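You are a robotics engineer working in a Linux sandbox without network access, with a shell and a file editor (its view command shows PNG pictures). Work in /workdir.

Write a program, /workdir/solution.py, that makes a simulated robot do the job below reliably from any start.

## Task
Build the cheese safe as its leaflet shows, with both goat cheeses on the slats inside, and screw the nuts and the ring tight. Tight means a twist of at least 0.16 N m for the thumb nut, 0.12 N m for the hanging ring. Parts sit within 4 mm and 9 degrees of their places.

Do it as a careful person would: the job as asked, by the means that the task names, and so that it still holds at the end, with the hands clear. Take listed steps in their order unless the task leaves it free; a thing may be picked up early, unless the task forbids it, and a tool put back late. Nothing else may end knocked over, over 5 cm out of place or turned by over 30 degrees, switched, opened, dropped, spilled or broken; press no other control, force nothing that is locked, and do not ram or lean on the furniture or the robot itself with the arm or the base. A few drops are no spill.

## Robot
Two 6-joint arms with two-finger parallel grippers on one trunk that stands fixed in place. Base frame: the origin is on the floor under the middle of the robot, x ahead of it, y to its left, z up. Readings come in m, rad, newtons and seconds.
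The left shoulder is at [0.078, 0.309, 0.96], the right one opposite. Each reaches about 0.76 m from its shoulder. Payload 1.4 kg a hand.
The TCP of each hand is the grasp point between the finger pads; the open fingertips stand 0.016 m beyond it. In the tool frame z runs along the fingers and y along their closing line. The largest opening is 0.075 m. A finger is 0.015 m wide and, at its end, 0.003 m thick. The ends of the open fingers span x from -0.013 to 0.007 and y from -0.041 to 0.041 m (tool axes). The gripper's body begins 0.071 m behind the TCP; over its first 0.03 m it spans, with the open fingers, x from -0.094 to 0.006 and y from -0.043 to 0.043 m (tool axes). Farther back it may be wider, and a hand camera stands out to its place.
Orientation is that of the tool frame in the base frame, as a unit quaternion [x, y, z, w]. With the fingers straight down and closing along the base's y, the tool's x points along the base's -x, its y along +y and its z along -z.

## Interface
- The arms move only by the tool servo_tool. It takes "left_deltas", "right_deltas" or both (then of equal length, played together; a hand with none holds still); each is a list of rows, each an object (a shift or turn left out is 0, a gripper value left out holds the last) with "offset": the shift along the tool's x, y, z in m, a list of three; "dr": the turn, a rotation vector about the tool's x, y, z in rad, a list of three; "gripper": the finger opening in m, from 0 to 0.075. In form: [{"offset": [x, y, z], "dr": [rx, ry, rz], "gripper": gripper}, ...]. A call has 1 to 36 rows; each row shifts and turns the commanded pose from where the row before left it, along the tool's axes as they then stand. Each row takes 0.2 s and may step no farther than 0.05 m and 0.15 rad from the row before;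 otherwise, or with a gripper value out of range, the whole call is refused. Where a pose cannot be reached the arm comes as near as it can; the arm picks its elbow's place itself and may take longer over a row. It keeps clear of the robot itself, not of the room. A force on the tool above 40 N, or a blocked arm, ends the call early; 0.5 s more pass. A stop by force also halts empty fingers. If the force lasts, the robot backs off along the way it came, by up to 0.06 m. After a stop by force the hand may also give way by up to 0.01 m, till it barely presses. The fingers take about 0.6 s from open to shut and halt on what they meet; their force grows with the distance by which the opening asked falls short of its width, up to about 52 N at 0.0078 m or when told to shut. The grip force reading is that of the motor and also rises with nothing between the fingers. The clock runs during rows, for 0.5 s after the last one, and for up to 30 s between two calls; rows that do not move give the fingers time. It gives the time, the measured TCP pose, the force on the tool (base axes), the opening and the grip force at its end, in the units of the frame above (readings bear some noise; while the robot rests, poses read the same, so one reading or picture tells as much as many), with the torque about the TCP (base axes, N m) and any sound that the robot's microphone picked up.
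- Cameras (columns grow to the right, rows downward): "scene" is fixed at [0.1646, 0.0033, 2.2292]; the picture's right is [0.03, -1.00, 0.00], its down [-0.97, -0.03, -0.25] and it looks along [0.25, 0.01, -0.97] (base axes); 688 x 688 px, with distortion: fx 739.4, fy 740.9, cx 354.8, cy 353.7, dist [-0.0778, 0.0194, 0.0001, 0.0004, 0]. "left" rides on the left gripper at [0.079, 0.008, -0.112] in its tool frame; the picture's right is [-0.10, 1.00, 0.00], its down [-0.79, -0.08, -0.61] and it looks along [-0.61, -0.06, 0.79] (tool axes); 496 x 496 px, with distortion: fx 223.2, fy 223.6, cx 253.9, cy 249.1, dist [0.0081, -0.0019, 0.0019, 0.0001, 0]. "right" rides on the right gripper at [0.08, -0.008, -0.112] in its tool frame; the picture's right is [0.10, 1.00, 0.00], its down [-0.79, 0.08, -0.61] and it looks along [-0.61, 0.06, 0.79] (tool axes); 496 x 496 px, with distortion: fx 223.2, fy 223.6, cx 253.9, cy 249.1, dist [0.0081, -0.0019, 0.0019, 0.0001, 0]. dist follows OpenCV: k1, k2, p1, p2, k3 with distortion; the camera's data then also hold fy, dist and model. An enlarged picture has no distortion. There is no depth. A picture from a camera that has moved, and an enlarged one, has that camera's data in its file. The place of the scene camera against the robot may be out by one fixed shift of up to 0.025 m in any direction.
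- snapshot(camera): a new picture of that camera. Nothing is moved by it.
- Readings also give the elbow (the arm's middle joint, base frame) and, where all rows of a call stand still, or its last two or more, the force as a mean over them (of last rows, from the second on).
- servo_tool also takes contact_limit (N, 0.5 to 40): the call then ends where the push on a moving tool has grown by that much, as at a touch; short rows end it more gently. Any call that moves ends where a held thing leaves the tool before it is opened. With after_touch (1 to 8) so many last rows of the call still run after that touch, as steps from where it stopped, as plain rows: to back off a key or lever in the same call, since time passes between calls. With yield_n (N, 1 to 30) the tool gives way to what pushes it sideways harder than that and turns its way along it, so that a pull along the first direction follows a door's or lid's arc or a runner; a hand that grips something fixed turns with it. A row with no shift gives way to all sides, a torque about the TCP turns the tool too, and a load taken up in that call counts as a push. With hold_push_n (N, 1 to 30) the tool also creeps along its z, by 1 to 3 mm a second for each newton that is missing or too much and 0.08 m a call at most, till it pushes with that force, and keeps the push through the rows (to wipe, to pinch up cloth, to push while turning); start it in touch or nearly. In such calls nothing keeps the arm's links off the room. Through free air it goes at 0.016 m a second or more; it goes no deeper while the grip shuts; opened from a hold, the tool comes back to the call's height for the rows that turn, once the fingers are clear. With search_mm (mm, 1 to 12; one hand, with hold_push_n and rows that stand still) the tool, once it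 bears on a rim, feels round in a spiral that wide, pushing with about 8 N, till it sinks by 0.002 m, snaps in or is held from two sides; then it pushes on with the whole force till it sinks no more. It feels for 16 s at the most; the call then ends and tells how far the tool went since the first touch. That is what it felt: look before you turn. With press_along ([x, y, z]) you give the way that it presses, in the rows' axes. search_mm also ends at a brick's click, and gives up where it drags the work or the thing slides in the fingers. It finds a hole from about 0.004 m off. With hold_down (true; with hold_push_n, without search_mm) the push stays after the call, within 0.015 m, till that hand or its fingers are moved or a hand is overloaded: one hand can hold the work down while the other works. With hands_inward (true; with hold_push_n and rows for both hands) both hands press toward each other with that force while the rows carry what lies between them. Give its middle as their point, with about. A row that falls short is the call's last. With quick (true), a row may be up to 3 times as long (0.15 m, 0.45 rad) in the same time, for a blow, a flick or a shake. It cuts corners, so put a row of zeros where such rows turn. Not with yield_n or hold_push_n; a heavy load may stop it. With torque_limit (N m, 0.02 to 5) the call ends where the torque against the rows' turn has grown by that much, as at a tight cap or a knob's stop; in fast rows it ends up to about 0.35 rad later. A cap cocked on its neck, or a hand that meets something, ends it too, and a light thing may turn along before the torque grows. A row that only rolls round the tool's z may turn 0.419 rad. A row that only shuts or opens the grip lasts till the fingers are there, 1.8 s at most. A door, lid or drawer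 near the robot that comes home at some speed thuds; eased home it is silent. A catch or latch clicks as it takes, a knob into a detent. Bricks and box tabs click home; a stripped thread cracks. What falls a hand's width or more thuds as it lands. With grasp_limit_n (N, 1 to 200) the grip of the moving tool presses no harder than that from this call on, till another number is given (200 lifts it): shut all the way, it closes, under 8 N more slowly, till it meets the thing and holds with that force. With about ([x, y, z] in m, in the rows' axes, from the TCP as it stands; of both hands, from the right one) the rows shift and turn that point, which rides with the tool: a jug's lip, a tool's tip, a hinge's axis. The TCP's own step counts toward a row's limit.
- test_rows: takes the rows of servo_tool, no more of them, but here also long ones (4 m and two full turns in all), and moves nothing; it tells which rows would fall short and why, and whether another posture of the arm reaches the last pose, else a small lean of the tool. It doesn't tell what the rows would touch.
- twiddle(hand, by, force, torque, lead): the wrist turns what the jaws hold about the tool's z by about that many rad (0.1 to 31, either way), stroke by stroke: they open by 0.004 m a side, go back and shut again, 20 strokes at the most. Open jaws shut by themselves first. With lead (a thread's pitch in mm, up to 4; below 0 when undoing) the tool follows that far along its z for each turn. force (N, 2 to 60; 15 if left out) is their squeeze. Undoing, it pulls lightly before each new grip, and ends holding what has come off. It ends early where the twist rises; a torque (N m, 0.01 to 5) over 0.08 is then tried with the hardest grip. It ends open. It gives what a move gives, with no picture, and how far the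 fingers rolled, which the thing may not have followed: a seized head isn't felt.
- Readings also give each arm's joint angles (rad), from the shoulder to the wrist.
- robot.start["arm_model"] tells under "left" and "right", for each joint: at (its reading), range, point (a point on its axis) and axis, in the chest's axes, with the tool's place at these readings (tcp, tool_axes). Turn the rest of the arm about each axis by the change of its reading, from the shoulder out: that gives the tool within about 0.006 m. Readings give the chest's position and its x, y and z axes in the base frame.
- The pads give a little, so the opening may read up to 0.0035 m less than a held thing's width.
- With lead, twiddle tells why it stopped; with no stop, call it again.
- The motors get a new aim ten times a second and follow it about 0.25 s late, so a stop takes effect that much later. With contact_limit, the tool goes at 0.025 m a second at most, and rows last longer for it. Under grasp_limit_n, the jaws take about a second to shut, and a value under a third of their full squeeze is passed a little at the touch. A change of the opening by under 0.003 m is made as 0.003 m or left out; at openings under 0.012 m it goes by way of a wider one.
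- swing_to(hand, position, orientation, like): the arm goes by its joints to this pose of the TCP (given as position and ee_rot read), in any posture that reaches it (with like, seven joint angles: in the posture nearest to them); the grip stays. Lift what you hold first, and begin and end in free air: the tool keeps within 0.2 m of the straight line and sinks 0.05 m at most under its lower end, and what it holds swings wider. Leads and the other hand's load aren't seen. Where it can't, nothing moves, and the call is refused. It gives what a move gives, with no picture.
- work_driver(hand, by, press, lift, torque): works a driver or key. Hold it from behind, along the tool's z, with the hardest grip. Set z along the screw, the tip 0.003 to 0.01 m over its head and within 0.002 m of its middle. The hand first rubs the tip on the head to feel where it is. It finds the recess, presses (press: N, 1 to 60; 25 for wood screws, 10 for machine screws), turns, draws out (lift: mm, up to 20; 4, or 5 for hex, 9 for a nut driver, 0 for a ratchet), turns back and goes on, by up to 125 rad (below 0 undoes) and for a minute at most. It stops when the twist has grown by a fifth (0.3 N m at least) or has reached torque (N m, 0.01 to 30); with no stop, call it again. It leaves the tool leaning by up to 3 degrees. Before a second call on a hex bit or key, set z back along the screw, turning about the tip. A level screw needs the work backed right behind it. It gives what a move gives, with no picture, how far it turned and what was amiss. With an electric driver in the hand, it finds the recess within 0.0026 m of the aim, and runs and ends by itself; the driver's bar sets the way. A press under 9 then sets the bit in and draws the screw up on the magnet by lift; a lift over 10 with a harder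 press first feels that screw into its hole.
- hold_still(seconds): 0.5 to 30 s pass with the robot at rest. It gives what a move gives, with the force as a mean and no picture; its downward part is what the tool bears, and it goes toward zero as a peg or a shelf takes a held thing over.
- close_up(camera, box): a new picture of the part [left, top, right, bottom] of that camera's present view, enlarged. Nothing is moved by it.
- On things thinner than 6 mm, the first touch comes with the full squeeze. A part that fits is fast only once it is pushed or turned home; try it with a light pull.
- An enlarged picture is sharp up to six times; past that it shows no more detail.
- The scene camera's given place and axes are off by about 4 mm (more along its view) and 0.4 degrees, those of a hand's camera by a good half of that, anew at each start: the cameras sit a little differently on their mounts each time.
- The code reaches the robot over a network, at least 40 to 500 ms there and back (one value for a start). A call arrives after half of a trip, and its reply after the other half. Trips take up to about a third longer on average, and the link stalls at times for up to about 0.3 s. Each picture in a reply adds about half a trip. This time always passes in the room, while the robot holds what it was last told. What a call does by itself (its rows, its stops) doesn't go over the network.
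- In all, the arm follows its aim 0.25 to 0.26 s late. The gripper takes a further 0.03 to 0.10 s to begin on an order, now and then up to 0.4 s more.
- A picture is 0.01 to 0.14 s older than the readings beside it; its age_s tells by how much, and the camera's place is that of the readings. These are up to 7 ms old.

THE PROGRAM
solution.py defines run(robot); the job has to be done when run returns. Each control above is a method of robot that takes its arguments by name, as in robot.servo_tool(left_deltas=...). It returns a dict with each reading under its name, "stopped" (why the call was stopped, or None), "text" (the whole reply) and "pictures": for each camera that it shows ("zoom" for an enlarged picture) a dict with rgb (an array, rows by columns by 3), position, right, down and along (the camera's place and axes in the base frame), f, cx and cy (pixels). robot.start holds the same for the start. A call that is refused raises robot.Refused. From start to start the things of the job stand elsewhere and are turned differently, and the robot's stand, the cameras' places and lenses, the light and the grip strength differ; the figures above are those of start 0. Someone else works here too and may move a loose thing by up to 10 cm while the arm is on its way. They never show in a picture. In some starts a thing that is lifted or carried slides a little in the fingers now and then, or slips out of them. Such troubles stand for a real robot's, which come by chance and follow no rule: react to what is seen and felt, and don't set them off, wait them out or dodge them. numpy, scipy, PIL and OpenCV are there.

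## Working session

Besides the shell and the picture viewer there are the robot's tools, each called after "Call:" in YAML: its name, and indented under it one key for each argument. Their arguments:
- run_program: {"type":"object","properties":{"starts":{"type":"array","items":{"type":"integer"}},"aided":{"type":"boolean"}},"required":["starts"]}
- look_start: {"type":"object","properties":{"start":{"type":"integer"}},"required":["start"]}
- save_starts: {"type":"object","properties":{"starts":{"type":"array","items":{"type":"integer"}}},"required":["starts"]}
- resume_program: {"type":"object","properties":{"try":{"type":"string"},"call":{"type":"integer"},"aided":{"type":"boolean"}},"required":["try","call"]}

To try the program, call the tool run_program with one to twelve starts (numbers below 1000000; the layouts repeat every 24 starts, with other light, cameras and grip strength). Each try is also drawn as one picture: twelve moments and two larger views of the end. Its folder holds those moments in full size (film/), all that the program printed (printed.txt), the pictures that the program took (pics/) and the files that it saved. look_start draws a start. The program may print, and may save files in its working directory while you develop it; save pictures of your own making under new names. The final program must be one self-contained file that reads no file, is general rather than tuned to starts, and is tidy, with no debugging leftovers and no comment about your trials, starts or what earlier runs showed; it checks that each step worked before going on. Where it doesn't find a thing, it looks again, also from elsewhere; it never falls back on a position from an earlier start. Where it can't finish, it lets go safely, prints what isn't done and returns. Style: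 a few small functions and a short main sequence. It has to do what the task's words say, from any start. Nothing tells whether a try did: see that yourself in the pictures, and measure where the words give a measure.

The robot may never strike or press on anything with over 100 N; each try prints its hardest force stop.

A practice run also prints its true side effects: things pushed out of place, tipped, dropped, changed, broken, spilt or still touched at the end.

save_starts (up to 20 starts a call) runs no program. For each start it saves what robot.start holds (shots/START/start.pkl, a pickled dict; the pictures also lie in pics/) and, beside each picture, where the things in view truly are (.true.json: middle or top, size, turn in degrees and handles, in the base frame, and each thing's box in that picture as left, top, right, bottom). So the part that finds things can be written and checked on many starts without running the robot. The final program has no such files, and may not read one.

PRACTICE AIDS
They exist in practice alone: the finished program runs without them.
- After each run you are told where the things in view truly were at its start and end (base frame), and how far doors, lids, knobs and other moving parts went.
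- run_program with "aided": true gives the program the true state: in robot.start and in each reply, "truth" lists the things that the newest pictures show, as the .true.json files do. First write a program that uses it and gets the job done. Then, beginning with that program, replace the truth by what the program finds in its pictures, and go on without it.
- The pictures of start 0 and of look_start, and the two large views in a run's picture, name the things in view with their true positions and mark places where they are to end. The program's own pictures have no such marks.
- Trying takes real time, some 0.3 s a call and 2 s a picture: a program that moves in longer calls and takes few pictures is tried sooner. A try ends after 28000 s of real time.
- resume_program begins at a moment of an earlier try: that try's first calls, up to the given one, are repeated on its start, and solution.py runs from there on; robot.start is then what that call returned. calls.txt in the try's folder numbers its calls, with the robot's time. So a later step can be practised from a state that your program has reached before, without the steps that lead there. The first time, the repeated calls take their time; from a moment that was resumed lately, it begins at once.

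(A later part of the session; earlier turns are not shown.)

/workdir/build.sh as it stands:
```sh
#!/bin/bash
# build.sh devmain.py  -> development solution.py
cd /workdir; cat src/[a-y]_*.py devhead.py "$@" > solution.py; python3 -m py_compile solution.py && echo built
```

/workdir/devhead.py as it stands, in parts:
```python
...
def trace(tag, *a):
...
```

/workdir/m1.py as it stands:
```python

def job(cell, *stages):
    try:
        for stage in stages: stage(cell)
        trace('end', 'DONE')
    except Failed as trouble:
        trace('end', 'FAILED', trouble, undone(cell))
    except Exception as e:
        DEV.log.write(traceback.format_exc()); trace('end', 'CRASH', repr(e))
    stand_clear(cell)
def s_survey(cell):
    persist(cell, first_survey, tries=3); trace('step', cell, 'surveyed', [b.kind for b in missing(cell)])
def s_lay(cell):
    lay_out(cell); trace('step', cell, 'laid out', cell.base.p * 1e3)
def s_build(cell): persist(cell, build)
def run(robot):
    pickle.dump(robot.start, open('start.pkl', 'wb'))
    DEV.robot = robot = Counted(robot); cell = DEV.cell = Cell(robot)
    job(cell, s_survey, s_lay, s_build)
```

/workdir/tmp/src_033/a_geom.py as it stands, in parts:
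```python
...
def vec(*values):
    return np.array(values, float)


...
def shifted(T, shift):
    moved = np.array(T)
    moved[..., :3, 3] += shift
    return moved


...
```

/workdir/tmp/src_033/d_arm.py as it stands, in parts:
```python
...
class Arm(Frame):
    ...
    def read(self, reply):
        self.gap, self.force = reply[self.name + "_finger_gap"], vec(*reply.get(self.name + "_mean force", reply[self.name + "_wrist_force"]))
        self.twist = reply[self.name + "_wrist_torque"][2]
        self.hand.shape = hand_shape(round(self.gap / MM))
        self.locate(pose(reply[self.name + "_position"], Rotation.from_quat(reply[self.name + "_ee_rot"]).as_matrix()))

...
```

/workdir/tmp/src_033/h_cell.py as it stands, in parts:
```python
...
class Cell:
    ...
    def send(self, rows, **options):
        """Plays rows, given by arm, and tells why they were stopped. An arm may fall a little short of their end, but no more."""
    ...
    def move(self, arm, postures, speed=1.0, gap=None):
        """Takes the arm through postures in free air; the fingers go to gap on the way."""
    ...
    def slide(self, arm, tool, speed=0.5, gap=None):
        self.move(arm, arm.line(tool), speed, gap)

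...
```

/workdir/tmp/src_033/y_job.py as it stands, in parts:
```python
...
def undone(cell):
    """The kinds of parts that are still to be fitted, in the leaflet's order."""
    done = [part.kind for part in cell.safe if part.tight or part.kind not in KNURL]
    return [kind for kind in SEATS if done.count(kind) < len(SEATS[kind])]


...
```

```bash
cd /workdir && cat src/c_vision.py
```

```text
# ---------------------------------------------------------------- pictures

# Log red/green, log blue/green and log brightness against the table's colour: middles and spreads.
COLOUR_MIDDLE = np.array([(0, 0, -0.05), (-0.68, 0.25, 0.05), (-0.11, -0.24, 0.25), (-0.1, -0.7, 0.2), (-0.28, -0.07, 0.8),
                          (-0.31, 0.16, -0.65), (-0.33, 0.17, 0.6)])
COLOUR_SPREAD = np.array([(0.08, 0.06, 0.3), (0.15, 0.1, 0.45), (0.11, 0.08, 0.45), (0.16, 0.2, 0.6), (0.06, 0.07, 0.3),
                          (0.11, 0.1, 0.45), (0.07, 0.07, 0.5)])
# How well a colour that is seen (row) stands for one that is expected (column): shade and gloss change colours.
ALIKE = np.maximum(np.eye(7, 8), 0.3 * np.outer(np.arange(7) != TABLE, np.arange(8) != TABLE))
ALIKE[[CREAM, WOOD, WOOD], [BRASS, BRASS, CREAM]] = 0.7, 0.5, 0.5


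class View:
    """A picture and the camera that took it."""

    def __init__(self, picture, camera):
        self.camera, self.rgb, self.size = camera, picture["rgb"], len(picture["rgb"])
        self.focal = vec(picture["f"], picture.get("fy", picture["f"]))
        self.centre, self.dist = vec(picture["cx"], picture["cy"]) - 0.5, picture.get("dist")
        self.smooth = cv2.GaussianBlur(self.rgb.astype(np.float32), (0, 0), 0.7)

    @property
    def T(self):
        return self.camera.T

    def project(self, points):
        local = carry(inverse(self.T), points)
        x, y = np.moveaxis(local[..., :2] / np.maximum(local[..., 2:], 1e-3), -1, 0)
        if self.dist is not None:
            k1, k2, p1, p2, _ = self.dist
            r2 = np.minimum(x * x + y * y, 4.0)
            gain = 1 + k1 * r2 + k2 * r2 * r2
            x, y = x * gain + 2 * p1 * x * y + p2 * (r2 + 2 * x * x), y * gain + p1 * (r2 + 2 * y * y) + 2 * p2 * x * y
        return np.stack([x, y], -1) * self.focal + self.centre

    def rays(self, pixels):
        xy = (np.reshape(pixels, (-1, 2)) - self.centre) / self.focal
        if self.dist is not None and len(xy):
            xy = cv2.undistortPoints(xy[:, None], np.eye(3), np.array(self.dist, float))[:, 0]
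        return unit(np.c_[xy, np.ones(len(xy))] @ self.T[:3, :3].T)

    def on_level(self, pixels, z):
        origin, rays = self.T[:3, 3], self.rays(pixels)
        return origin + rays * (z - origin[2]) / np.minimum(rays[:, 2:], -1e-3)

    def scale(self, point):
        """Pixels to a metre at this point."""
        return self.focal[0] / max(np.linalg.norm(point - self.T[:3, 3]), 0.08)

    def inside(self, pixels, margin=0):
        return ((pixels > margin) & (pixels < self.size - 1 - margin)).all(-1)

    def sample(self, pixels):
        return cv2.remap(self.smooth, pixels.astype(np.float32), None, cv2.INTER_LINEAR, borderMode=cv2.BORDER_REPLICATE)

    def like(self):
        return self.colours(self.smooth)

    def colours(self, rgb):
        """For each pixel, how much it looks like each of the known colours."""
        r, g, b = np.moveaxis(np.log(rgb + 2.0) - self.camera.white, -1, 0)
        seen = np.stack([r - g, b - g, (r + g + b) / 3], -1).astype(np.float32)
        far = (((seen[..., None, :] - COLOUR_MIDDLE) / COLOUR_SPREAD) ** 2).sum(-1)
        like = (1 + far / 8) ** -4
        return like / like.sum(-1, keepdims=True) @ ALIKE


def camera_pose(picture):
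    R = np.array([picture["right"], picture["down"], picture["along"]]).T
    return pose(picture["position"], Rotation.from_matrix(R).as_matrix())


class Camera(Frame):
    """The scene camera, or one that rides on an arm."""

    def __init__(self, robot, name, arm=None):
        picture = robot.start["pictures"][name]
        self.nominal = (inverse(arm.reading) if arm else np.eye(4)) @ camera_pose(picture)
        super().__init__(self.nominal, arm)
        self.robot, self.name, self.white = robot, name, None
        self.whole = View(picture, self)

    def zoom(self, points, least=0.2):
        """An enlarged picture round these points; least is its smallest share of the whole view."""
        size = self.whole.size
        pixels = np.clip(self.whole.project(np.reshape(points, (-1, 3))), 0, size)
        half = np.clip(np.ptp(pixels, axis=0).max() * 0.55, least * size / 2, size / 2)
        middle = np.clip((pixels.min(0) + pixels.max(0)) / 2, half, size - half)
        box = [int(edge) for edge in (*(middle - half), *(middle + half))]
        picture = self.robot.close_up(camera=self.name, box=box)["pictures"]["zoom"]
        if self.parent:
            self.parent.locate(camera_pose(picture) @ inverse(self.nominal))
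        return View(picture, self)


def cast(bodies, origin, rays):
    """Depth, colour and number of the body that each ray meets first; the table's number is -1."""
    depth = np.where(rays[:, 2] < -1e-3, (TABLE_Z - origin[2]) / np.minimum(rays[:, 2], -1e-3), np.inf)
    on_top = (np.abs(origin[:2] + rays[:, :2] * np.minimum(depth, 9)[:, None]) < (1.0, 0.8)).all(1)
    colours, owners = np.where(on_top & np.isfinite(depth), TABLE, OTHER), np.full(len(rays), -1)
    for number, body in enumerate(bodies):
        T = body.T
        way = carry(T, body.shape.middle) - origin
        near = np.flatnonzero(way @ way - np.maximum(rays @ way, 0) ** 2 < body.shape.reach ** 2)
        if len(near):
            run, colour = body.shape.cast(carry(inverse(T), origin), rays[near] @ T[:3, :3])
            first = run < depth[near]
            depth[near[first]], colours[near[first]], owners[near[first]] = run[first], colour[first], number
    return depth, colours, owners


def render(view, bodies, step, low=(0, 0), high=(np.inf, np.inf)):
    """Pixels on a grid, with the depth, colour and body that the models put there."""
    pixels = np.stack(np.meshgrid(*[np.arange(max(a, 0) + step / 2, min(b, view.size - 1), step) for a, b in zip(low, high)]), -1)
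    return (pixels, *(a.reshape(pixels.shape[:2]) for a in cast(bodies, view.T[:3, 3], view.rays(pixels))))


def outline(view, body, marks):
    """Places and directions of a body's edge marks, as this camera sees them."""
    T = body.T
    points, directions = carry(T, marks[:, :3]), marks[:, 3:6] @ T[:3, :3].T
    return points + marks[:, 6:] * unit(np.cross(directions, points - view.T[:3, 3])), directions


def visible_marks(view, body, bodies):
    """The marks of a body that nothing hides, with their pixels, normals and the colours on either side."""
    origin = view.T[:3, 3]
    points, directions = outline(view, body, body.shape.marks)
    pixels = view.project(points)
    along = view.project(points + MM * directions) - pixels
    run = np.linalg.norm(points - origin, axis=1)
    keep = view.inside(pixels, 4) & ((points - origin) @ view.T[:3, 2] > 0.03)
    keep &= np.linalg.norm(along, axis=1) > 0.25 * MM * view.focal[0] / run
    numbers, pixels, normals = np.flatnonzero(keep), pixels[keep], unit(along[keep]) @ [[0, 1], [-1, 0]]
    aside = max(1.5, view.focal[0] / 500) * normals
    rays = np.r_[unit(points[keep] - origin), view.rays(np.r_[pixels - aside, pixels + aside])]
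    depth, colours, owners = (a.reshape(3, -1) for a in cast(bodies, origin, rays))
    slack = 1.2 * MM + np.abs(body.shape.marks[numbers, 6]) * 0.7
    robot = np.array([b.kind == "robot" for b in bodies] + [False])
    keep = (depth[0] > run[keep] - slack) & ~(robot[owners] & (depth < run[keep] + 0.01)).any(0)
    return numbers[keep], pixels[keep], normals[keep], colours[1:, keep].T


def find_edges(view, pixels, normals, sides, reach):
    """For each expected edge: how far along its normal the picture has it, and how clearly."""
    steps = np.arange(-int(reach) - 3, int(reach) + 4.0)
    line = pixels[:, None] + steps[:, None] * normals[:, None]
    along = (normals @ [[0, 1], [-1, 0]])[:, None] * 1.5
    rgb = (view.sample(line - along) + view.sample(line) + view.sample(line + along)) / 3
    slope = np.linalg.norm(rgb[:, 2:] - rgb[:, :-2], axis=-1)
    contrast = slope[:, 1:-1] / (rgb[:, 2:-2].mean(-1) + 25)
    like, rows = view.colours(rgb), np.arange(len(pixels))
    first, second = like[rows, :, sides[:, 0]], like[rows, :, sides[:, 1]]
    first_drop, second_rise = first[:, :-4] - first[:, 4:], second[:, 4:] - second[:, :-4]
    fits = np.where((sides[:, :1] == sides[:, 1:]), 0.35 * (first[:, :-4] + first[:, 4:]),
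                    0.1 + np.maximum(first_drop, second_rise) * 0.6 + np.minimum(first_drop, second_rise) * 0.3)
    fits = np.where((sides == OTHER).any(1)[:, None], np.maximum(fits, 0.5), fits)
    peak = (slope[:, 1:-1] >= slope[:, :-2]) & (slope[:, 1:-1] > slope[:, 2:])
    clear = peak * np.maximum(fits, 0) * contrast ** 2 / (contrast ** 2 + 0.12 ** 2)
    best = (clear * np.exp(-0.6 * (steps[2:-2] / reach) ** 2)).argmax(1)
    before, top, after = (slope[rows, best + k] for k in range(3))
    return steps[best + 2] + np.clip(0.5 * (before - after) / np.minimum(before - 2 * top + after, -1e-6), -0.5, 0.5), clear[rows, best]


def match(view, body, bodies, reach):
    """Pairs a body's visible edges with edges in the picture, no farther off than reach."""
    numbers, pixels, normals, sides = visible_marks(view, body, bodies)
    if len(numbers) < 6:
        return None
    scale = view.scale(carry(body.T, body.shape.marks[numbers, :3].mean(0)))
    reach = np.clip(reach * scale, 2, 40)
    offsets, clear = find_edges(view, pixels, normals, sides, reach)
    return SimpleNamespace(view=view, body=body, marks=body.shape.marks[numbers], normals=normals,
                           found=pixels + offsets[:, None] * normals, clear=clear, reach=reach, scale=scale)


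def misfit(pair):
    points, _ = outline(pair.view, pair.body, pair.marks)
    return points, ((pair.view.project(points) - pair.found) * pair.normals).sum(1)


def normal_equations(belief, pairs):
    H, b = np.zeros_like(belief.P), np.zeros(len(belief.P))
    for pair in pairs:
        (points, error), camera = misfit(pair), pair.view.T
        local = carry(inverse(camera), points)
        across = pair.normals * pair.view.focal / local[:, 2:]
        slope = np.c_[across, -(across * local[:, :2]).sum(1) / local[:, 2]] @ camera[:3, :3].T
        J, S = np.c_[slope, np.cross(points, slope)], belief.slope(pair.body) - belief.slope(pair.view.camera)
        weight = pair.clear / (1 + (error / (0.3 * pair.reach)) ** 2) ** 2
        weight *= min(1, 3 / np.sqrt(len(error))) / (0.4 ** 2 + (0.2 * MM * pair.scale) ** 2)
        H, b = H + S.T @ (J.T @ (J * weight[:, None])) @ S, b + S.T @ (J.T @ (weight * error))
    return H, b


def in_view(view, body):
    middle = carry(body.T, body.shape.middle)
    ahead = (middle - view.T[:3, 3]) @ view.T[:3, 2] > -body.shape.reach
    return ahead and len(body.shape.marks) and view.inside(view.project(carry(body.T, body.shape.marks[::3, :3]))).any()


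def stray(belief, view, body):
    """How far from their expected places a body's edges may lie, across the line of sight."""
    doubt = belief.doubt(body, view.camera, pose(carry(body.T, body.shape.middle), view.T[:3, :3]))
    return 2.2 * np.hypot(doubt[:2].max(), doubt[3:].max() * body.shape.reach)


def fit(belief, views, targets, bodies, reach=None, first_step=None):
    """Corrects all that is believed till the targets' edges lie on the pictures' edges."""
    moved = np.zeros(len(belief.P)) if first_step is None else first_step
    belief.nudge(moved)
    seen = [(view, body, reach or min(stray(belief, view, body), 0.012)) for view in views for body in targets if in_view(view, body)]
    farthest = max([far for _, _, far in seen], default=0)
    for share in (1, 0.8, 0.5, 0.3, 0.15, 0) if farthest > 4 * MM else (1, 0.5, 0):
        pairs = [pair for view, body, far in seen if (pair := match(view, body, bodies, MM + share * far))]
        for _ in range(3):
            H, b = normal_equations(belief, pairs)
            P = np.linalg.solve(np.eye(len(H)) + belief.P @ H, belief.P)
            step = P @ (H @ moved - b) - moved
            belief.nudge(step)
            moved = moved + step
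    belief.P = (P + P.T) / 2
    return pairs


def agreement(pairs, body=None):
    """The share of the expected edges that was found in place, and their number."""
    good = [np.minimum(pair.clear / 0.25, 1) * (np.abs(misfit(pair)[1]) < max(1.0, 0.6 * MM * pair.scale))
            for pair in pairs if body in (None, pair.body)]
    return (np.concatenate(good).mean(), sum(map(len, good))) if good else (0.0, 0)


def table_white(view, bodies):
    """The camera's colour of the table, against which all other colours are judged."""
    pixels, depth, colours, _ = render(view, bodies, view.size / 60)
    spots = view.on_level(pixels, TABLE_Z).reshape(*depth.shape, 3)
    near = (colours == TABLE) & (np.abs(spots[..., :2] - (0.6, 0)) < (0.25, 0.55)).all(-1)
    seen = np.log(view.sample(pixels)[near] + 2)
    reddest = seen[:, 0] - seen[:, 1] + 0.5 * (seen[:, 2] - seen[:, 1])
    return np.median(seen[reddest > np.percentile(reddest, 80) - 0.12], 0)


def coloured_points(view, bodies, targets):
    """Points on and round the targets, but not at their very outline: their expected colours, and which are on the targets."""
    corners = np.clip(view.project(np.vstack([carry(body.T, body.shape.corners) for body in targets])), 0, view.size)
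    step = max(np.sqrt(np.prod(np.ptp(corners, axis=0))) / 45, 2)
    pixels, depth, colours, owners = render(view, bodies, step, corners.min(0) - 5 * step, corners.max(0) + 5 * step)
    wanted = np.isin(owners, [bodies.index(body) for body in targets])
    if not wanted.any():
        return np.zeros((0, 3)), np.zeros(0, int), np.zeros(0, bool)
    off_outline = step * (distance_transform_edt(wanted) + distance_transform_edt(~wanted) - 0.5)
    keep = (off_outline > 2.5) & (wanted | (off_outline < 5 * step))
    keep &= (colours != OTHER) & ~np.array([body.kind == "robot" for body in bodies] + [False])[owners]
    return view.T[:3, 3] + view.rays(pixels[keep]) * depth[keep, None], colours[keep], wanted[keep]


def likeness(view, body, bodies):
    """How well the colours on and round a body fit the picture; None if too little of it can be seen."""
    points, colours, on = coloured_points(view, bodies, [body])
    if on.sum() < 25:
        return None
    like = view.colours(view.sample(view.project(points)[None]))[0, np.arange(len(points)), colours]
    return min(like[side].mean() for side in (on, ~on) if side.any())


def merit(pairs, views, body, bodies):
    """From 0 to 2: how well a body's edges and colours fit the pictures; None if it is hidden. In shade, good edges stand in for the colours."""
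    share, count = agreement(pairs, body)
    likes = [like for view in views if (like := likeness(view, body, bodies)) is not None]
    return share + max(*likes, 0.6 * share) if likes and count >= 10 else None


def read_grooves(belief, view, post, bodies):
    """Gathers on which faces a post is grooved, by where it isn't blue. Tells whether its model had to be turned."""
    spots = [(13, z) for z in range(12, 90, 15)] + [(10, -0.1), (10, 100.1)] * 2
    probes = np.array([[(x, y, z) for y in (0, -8.5, 8.5)] for x, z in spots]) * MM
    points = np.array([carry(post.T @ turn(k * np.pi / 2 * EZ), probes) for k in range(4)]).reshape(-1, 3)
    origin, pixels = view.T[:3, 3], view.project(points)
    seen = view.inside(pixels, 3) & (cast(bodies, origin, unit(points - origin))[0] > np.linalg.norm(points - origin, axis=1) - MM)
    blue = view.colours(view.sample(pixels[None]))[0, :, BLUE].reshape(4, -1, 3)
    flanks, pixels = blue[..., 1:].min(-1), pixels.reshape(4, -1, 3, 2)
    weight = seen.reshape(4, -1, 3).all(-1) * np.clip(np.linalg.norm(pixels[:, :, 1] - pixels[:, :, 2], axis=-1) / 15 - 0.6, 0, 1)
    post.grooves = 0.9 * post.grooves + (weight * (flanks > 0.35) * np.clip(0.7 * flanks - blue[..., 0], -0.25, 0.25)).sum(1)
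    first = (post.grooves + np.roll(post.grooves, -1) + (0.05, 0, 0, 0)).argmax()
    post.grooves = np.roll(post.grooves, -first)
    belief.relabel(post, turn(first * np.pi / 2 * EZ))
    return first != 0


def colour_fit(view, targets, bodies, cells=124):
    """A function that tells, for small motions of the targets, how well their colours would then fit the picture."""
    points, colours, _ = coloured_points(view, bodies, targets)
    like = view.colours(cv2.resize(view.smooth, (cells, cells), interpolation=cv2.INTER_AREA))
    like[render(view, [body for body in bodies if body.kind == "robot"], view.size / cells)[3] >= 0] = 0.3

    def score(motions):
        pixels = view.project(points + motions[:, None, :3] + np.cross(motions[:, None, 3:], points))
        x, y = np.clip(np.moveaxis(pixels, -1, 0) * cells / view.size, 0, cells - 1).astype(int)
        return np.where(view.inside(pixels), like[y, x, colours], 0.3).mean(1)

    return score if len(points) >= 20 else None


def rough_step(belief, views, targets, bodies, alone=False):
    """A first correction, from draws of what may be, that brings the colours in the pictures into place."""
    fits = [score for view in views if (score := colour_fit(view, targets, bodies))]
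    if not fits:
        return np.zeros(len(belief.P))
    S = belief.slope(targets[0]) - belief.slope(None if alone else views[0].camera)
    root = np.linalg.cholesky(S @ belief.P @ S.T + 1e-12 * np.eye(6))
    draws = RANDOM.normal(size=(900, 6)) * 1.3
    for _ in range(4):
        scores = np.mean([score(draws @ root.T) for score in fits], 0) - 0.001 * (draws ** 2).sum(1)
        best = draws[np.argsort(-scores)[:12]]
        draws = np.r_[best, RANDOM.multivariate_normal(best[:4].mean(0), np.cov(best.T), 250)]
    return belief.P @ S.T @ np.linalg.solve(root.T, best[0])
```

Call:
save_starts:
  starts: [145,146,147,148,149,150,152,154,157,158,159,160]

```text
shots/145: start.pkl, pics/000_scene.true.json, pics/000_right.true.json, pics/000_left.true.json
shots/146: start.pkl, pics/000_scene.true.json, pics/000_right.true.json, pics/000_left.true.json
shots/147: start.pkl, pics/000_scene.true.json, pics/000_right.true.json, pics/000_left.true.json
shots/148: start.pkl, pics/000_scene.true.json, pics/000_right.true.json, pics/000_left.true.json
shots/149: start.pkl, pics/000_scene.true.json, pics/000_right.true.json, pics/000_left.true.json
shots/150: start.pkl, pics/000_scene.true.json, pics/000_right.true.json, pics/000_left.true.json
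shots/152: start.pkl, pics/000_scene.true.json, pics/000_right.true.json, pics/000_left.true.json
shots/154: start.pkl, pics/000_scene.true.json, pics/000_right.true.json, pics/000_left.true.json
shots/157: start.pkl, pics/000_scene.true.json, pics/000_right.true.json, pics/000_left.true.json
shots/158: start.pkl, pics/000_scene.true.json, pics/000_right.true.json, pics/000_left.true.json
shots/159: start.pkl, pics/000_scene.true.json, pics/000_right.true.json, pics/000_left.true.json
shots/160: start.pkl, pics/000_scene.true.json, pics/000_right.true.json, pics/000_left.true.json
```

```bash
cd /workdir && cat src/b_shapes.py | sed -n 95,280p
```

```text
    rings = [(radius, z) for z in steps(z0, z1, spacing)] + [(r, z1) for r in steps(0, radius, spacing)]
    return np.array([(x + r * np.cos(a), y + r * np.sin(a), z) for r, z in rings for a in steps(0, 2 * np.pi, spacing / max(r, spacing))])


def block_span(planes, origin, rays):
    slope = planes[:, :3] @ rays.T
    run = (planes[:, 3] - planes[:, :3] @ origin)[:, None] / np.where(slope == 0, 1e-12, slope)
    return np.where(slope < 0, run, -np.inf).max(0), np.where(slope >= 0, run, np.inf).min(0)


def drum_span(size, origin, rays):
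    x, y, radius, z0, z1 = size
    off = origin[:2] - (x, y)
    a, b = np.maximum((rays[:, :2] ** 2).sum(1), 1e-12), rays[:, :2] @ off
    half = np.sqrt(np.maximum(b * b - a * (off @ off - radius ** 2), 0))
    caps = (vec(z0, z1) - origin[2])[:, None] / np.where(rays[:, 2] == 0, 1e-12, rays[:, 2])
    return np.maximum((-b - half) / a, caps.min(0)), np.minimum((-b + half) / a, caps.max(0))


def base_shape():
    s = Shape()
    s.box((-98.1, -98.1, 5.4), (98.1, 98.1, 19.4), WOOD)
    for x, y, _ in CORNERS:
        s.box((x * 70, y * 70, 0), (x * 86, y * 86, 5.4), OTHER, edges=False)
        s.drum(x * 78.1, y * 78.1, 2.9, 20, 138, OTHER, rims=False)
        s.circle(vec(x * 78.1, y * 78.1, 139.8), 1.9)
        s.box((x * 92, y * 70, 20), (x * 95, y * 95, 29.7), OTHER, edges=False)
        s.box((x * 70, y * 92, 20), (x * 95, y * 95, 29.7), OTHER, edges=False)
        s.prism([(x * a, y * b) for a, b in ((95, 95), (70, 95), (70, 92), (92, 92), (92, 70), (95, 70))], 20, 29.7)
    ends = [-64] + [y / MM + side * 7.15 for y in NOTCHES for side in SIGNS] + [64]
    for side in SIGNS:
        s.box((side * 37.8, -64, 19.7), (side * 46.4, 64, 26.3), WOOD)
        for y0, y1 in zip(ends[::2], ends[1::2]):
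            s.box((side * 37.8, y0, 26.3), (side * 46.4, y1, 29.6), WOOD)
    return s.done()


def post_shape():
    s = Shape()
    s.box((-13, -13, 0), (13, 13, 100), BLUE, edges=False)
    s.box((7, -4, -0.05), (13.05, 4, 100.05), WOOD, edges=False)
    s.box((-4, 7, -0.05), (4, 13.05, 100.05), WOOD, edges=False)
    s.box((-4, -4, -0.05), (4, 4, 100.05), OTHER, edges=False)
    s.prism([(-13, -13), (13, -13), (13, -4), (7, -4), (7, 4), (13, 4), (13, 13), (4, 13), (4, 7), (-4, 7), (-4, 13), (-13, 13)], 0, 100)
    s.prism([(-4, -4), (4, -4), (4, 4), (-4, 4)], 0, 100)
    return s.done()


def panel_shape(places=((0, 0),)):
    s = Shape()
    for (y, z), side in itertools.product(places, SIGNS):
        s.box((side * 53.3, y - 3, z), (side * 69.5, y + 3, z + 99), WOOD, edges=False)
        s.box((-53.3, y - 3, z + 49.5 + side * 37.1), (53.3, y + 3, z + 49.5 + side * 49.5), WOOD, edges=False)
        for face in (y - 3, y + 3):
            s.line((side * 53.3, face, z + 12.4), (side * 53.3, face, z + 86.6))
            s.line((-53.3, face, z + 49.5 + side * 37.1), (53.3, face, z + 49.5 + side * 37.1))
    for y, z in places:
        s.box((-53.3, y - 0.3, z + 12.4), (53.3, y + 0.3, z + 86.6), OTHER, edges=False)
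        s.prism([(-69.5, y - 3), (69.5, y - 3), (69.5, y + 3), (-69.5, y + 3)], z, z + 99)
    return s


def roof_shape():
    s = Shape()
    s.box((-98.2, -98.2, 0), (98.2, 98.2, 11.9), BLUE)
    s.drum(0, 0, 18.1, 12, 28.8, BLUE, rims=False)
    s.circle(vec(0, 0, 28.8), 17.6)
    s.drum(0, 0, 2.9, 29, 36.5, OTHER, rims=False)
    for corner in CORNERS:
        for z in (0, 11.9):
            s.circle(corner * 78.1 + z * EZ, 3.8)
    return s.done()


def ring_shape():
    s = Shape()
    s.drum(0, 0, 13, 0, 9.5, DARK)
    s.hull([(r * np.cos(a), r * np.sin(a), z) for r, z in ((13, 9.5), (6, 14.6)) for a in np.arange(8) * np.pi / 4], DARK)
    s.circle(vec(0, 0, 30.1), 14.7, 3.05, (EX, EZ))
    for angle in np.arange(16) * np.pi / 8:
        middle = vec(14.7 * np.cos(angle), 0, 30.1 + 14.7 * np.sin(angle))
        s.box(middle - 2.4, middle + 2.4, DARK, edges=False)
    return s.done()


def slat_shape():
    s = Shape()
    s.box((-58, -6, 0), (58, 6, 12), WOOD)
    return s.done()


def cheese_shape():
    s = Shape()
    s.drum(0, 0, 28.2, 6, 26, CREAM, rims=False)
    s.drums.append((vec(0, 0, 27.2, 0, 31.4) * MM, CREAM))
    s.circle(vec(0, 0, 31.4), 27.2)
    s.circle(vec(0, 0, 2.5), 27.3)
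    return s.done()


def peg_shape():
    """The room that a post takes however it is turned."""
    s = Shape()
    s.drum(0, 0, 18, 0, 100, BLUE)
    return s.done()


def nut_shape():
    s = Shape()
    s.drum(0, 0, 12.05, 4.2, 13, BRASS, rims=False)
    s.drum(0, 0, 8, 0, 4.2, BRASS)
    s.circle(vec(0, 0, 4.2), 12.05)
    s.circle(vec(0, 0, 13.4), 11.7)
    for z in (0, 13.8):
        s.circle(vec(0, 0, z), 3.05)
    return s.done()


def rack_shape(s):
    s.box((-49, -97, 0), (49, 97, 4), WOOD, edges=False)
    ends = [-97] + [y + side * 4 for y, _ in RACK_SLOTS for side in SIGNS] + [97]
    for side, (y0, y1) in itertools.product(SIGNS, zip(ends[::2], ends[1::2])):
        s.box((side * 33, y0, 4), (side * 49, y1, 18), WOOD, edges=False)
    return s


def leaflet_shape():
    s = Shape()
    s.hull([(x + back, y, z) for x, z in ((-77, 0), (78, 268)) for y in (-215, 215) for back in (0, 12)], PAPER)
    s.box((-70, -215, 0), (90, 215, 1), OTHER, edges=False)
    for side in SIGNS:
        s.line((-77, side * 215, 0), (78, side * 215, 268))
    s.line((-77, -215, 0), (-77, 215, 0))
    return s.done(15 * MM)


def block_shape(low, high, spacing=20 * MM):
    s = Shape()
    s.box(low, high, OTHER, edges=False)
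    return s.done(spacing)


@functools.cache
def hand_shape(gap_mm):
    """The gripper in its tool frame, with its camera."""
    s = Shape()
    for side in SIGNS:
        finger = ((7, 0, 16), (-7, 0, 16), (7, 3, 16), (-7, 3, 16), (7, 0, -66), (-82, 0, -66), (7, 28, -66), (-82, 28, -66))
        s.hull([(x, side * (gap_mm / 2 + y), z) for x, y, z in finger], DARK)
    s.box((-94, -50, -98), (8, 50, -66), DARK, edges=False)
    s.drum(-44, 0, 36, -200, -98, DARK, rims=False)
    housing = [vec(80, y, -112) + up * vec(0.79, 0, 0.61) + ahead * vec(-0.61, 0, 0.79)
               for y in (-22, 22) for up in (-21, 21) for ahead in (-25, 1)]
    s.hull(housing, DARK)
    s.hull([(x, y, z) for y in (-15, 15) for x, z in ((-15, -150), (-15, -125), (66, -126), (85, -150))], DARK)
    return s.done(12 * MM)


RACK_SLOTS = [(y, 4) for y in (-75, -25, 25, 75)]
SHAPES = dict(base=base_shape(), post=post_shape(), panel=panel_shape().done(), roof=roof_shape(), ring=ring_shape(), slat=slat_shape(),
              cheese=cheese_shape(), nut=nut_shape(), peg=peg_shape(), leaflet=leaflet_shape(), rack=rack_shape(panel_shape(RACK_SLOTS)).done())
EMPTY_RACK = rack_shape(Shape()).done()
LINKS = [block_shape((-45, -50, -50), (45, 50, 310)), block_shape((-95, -50, -45), (45, 50, 280)), block_shape((-42, -42, -35), (42, 42, 110))]
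# The plate that the arms stand on, their shoulders and the camera's pole.
TRUNK = [block_shape((-120, -430, 797), (162, 430, 856)), block_shape((5, 254, 856), (105, 346, 1020)),
         block_shape((5, -346, 856), (105, -254, 1020)), block_shape((-33, -33, 856), (33, 33, 1300))]
WHOLE_SAFE = block_shape((-107, -107, 0), (107, 107, 152), 8 * MM)
KEPT_FREE = block_shape((-230, -140, 0), (230, 140, 1), 8 * MM)
FLOOR = block_shape((-1000, -2000, -5), (5, 2000, 0.1), 1.0)


class Body(Frame):
    """A part, or a piece of the robot, at its present place."""

    def __init__(self, kind, T, parent=None, shape=None):
        super().__init__(T, parent)
        self.kind, self.shape, self.seat = kind, shape or SHAPES[kind], None
        self.merit, self.grooves, self.turns, self.tight = 2.0, np.zeros(4), 0.0, False

    def way_from(self, local):
        """How far its farthest corner has moved from an earlier place on its parent."""
        return np.linalg.norm(carry(self.local - local, self.shape.corners), axis=1).max()
```

```bash
cd /workdir && cat > m9.py <<'EOF'
exec(open('/workdir/m1.py').read())
FAULTS = {145: ('post', 1, 'take', (0, 0, .02)), 146: ('post', 2, 'take', (0, .02, .05)), 147: ('post', 4, 'take', (-.01, 0.01, .03)), 148: ('post', 3, 'take', (0, 0, .0)),
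          149: ('panel', 1, 'take', (0, 0, 0)), 150: ('panel', 3, 'take', (0, 0.01, .04)), 152: ('panel', 4, 'take', (-.13, 0, .02)), 154: ('slat', 1, 'take', (0, 0, .04)),
          157: ('roof', 1, 'take', (0, 0, .02)), 158: ('nut', 2, 'offer', (0.008, 0.008, 0)), 159: ('cheese', 2, 'offer', (0.01, -0.01, 0.01)), 160: ('ring', 1, 'offer', (0.02, 0.01, 0))}
FAULT = []
def inject(cell, arm, where):
    if FAULT and arm.held.kind == FAULT[0] == undone(cell)[0] and where == FAULT[2] and 1 + sum(b.kind == FAULT[0] for b in cell.safe) == FAULT[1]:
        trace('inject', FAULT); shift = FAULT[3]; FAULT.clear()
        cell.slide(arm, shifted(arm.T, shift))
        cell.send({arm: [dict(gripper=min(arm.gap + 0.014, 0.075)), dict(offset=[0.0, 0.0, -0.01]), dict(offset=[0.0, 0.0, -0.01]), {}, dict(gripper=0.0), {}]})
        cell.move(arm, [arm.q])
plain_take, plain_offer, plain_run = take, offer, run
def take(cell, leg):
    plain_take(cell, leg); inject(cell, leg.arm, 'take')
def offer(cell, arm, seat):
    r = plain_offer(cell, arm, seat); inject(cell, arm, 'offer'); return r
def run(robot):
    n = min(FAULTS, key=lambda n: np.abs(vec(*pickle.load(open(f'/workdir/shots/{n}/start.pkl', 'rb'))['pictures']['scene']['position']) - robot.start['pictures']['scene']['position']).sum())
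    FAULT.extend(FAULTS[n]); print(n, FAULT)
    plain_run(robot)
EOF
./build.sh m9.py; python3 - <<'EOF'
import pickle
for n in (145,146,147,148,149,150,152,154,157,158,159,160): print(n, pickle.load(open(f'/workdir/shots/{n}/start.pkl','rb'))['pictures']['scene']['position'])
EOF
```

```text
built
145 [ 0.1444 -0.3309  1.849 ]
146 [0.3898 0.1119 1.86  ]
147 [ 0.1691 -0.1161  2.2077]
148 [0.329  0.0019 1.8959]
149 [0.4682 0.2354 1.8862]
150 [ 0.3473 -0.3139  1.8461]
152 [ 0.0894 -0.0469  2.1821]
154 [ 0.2965 -0.122   1.8649]
157 [ 0.2614 -0.1691  1.8689]
158 [0.4533 0.3083 1.8282]
159 [ 0.3357 -0.0311  1.88  ]
160 [0.4024 0.3813 1.7893]
```

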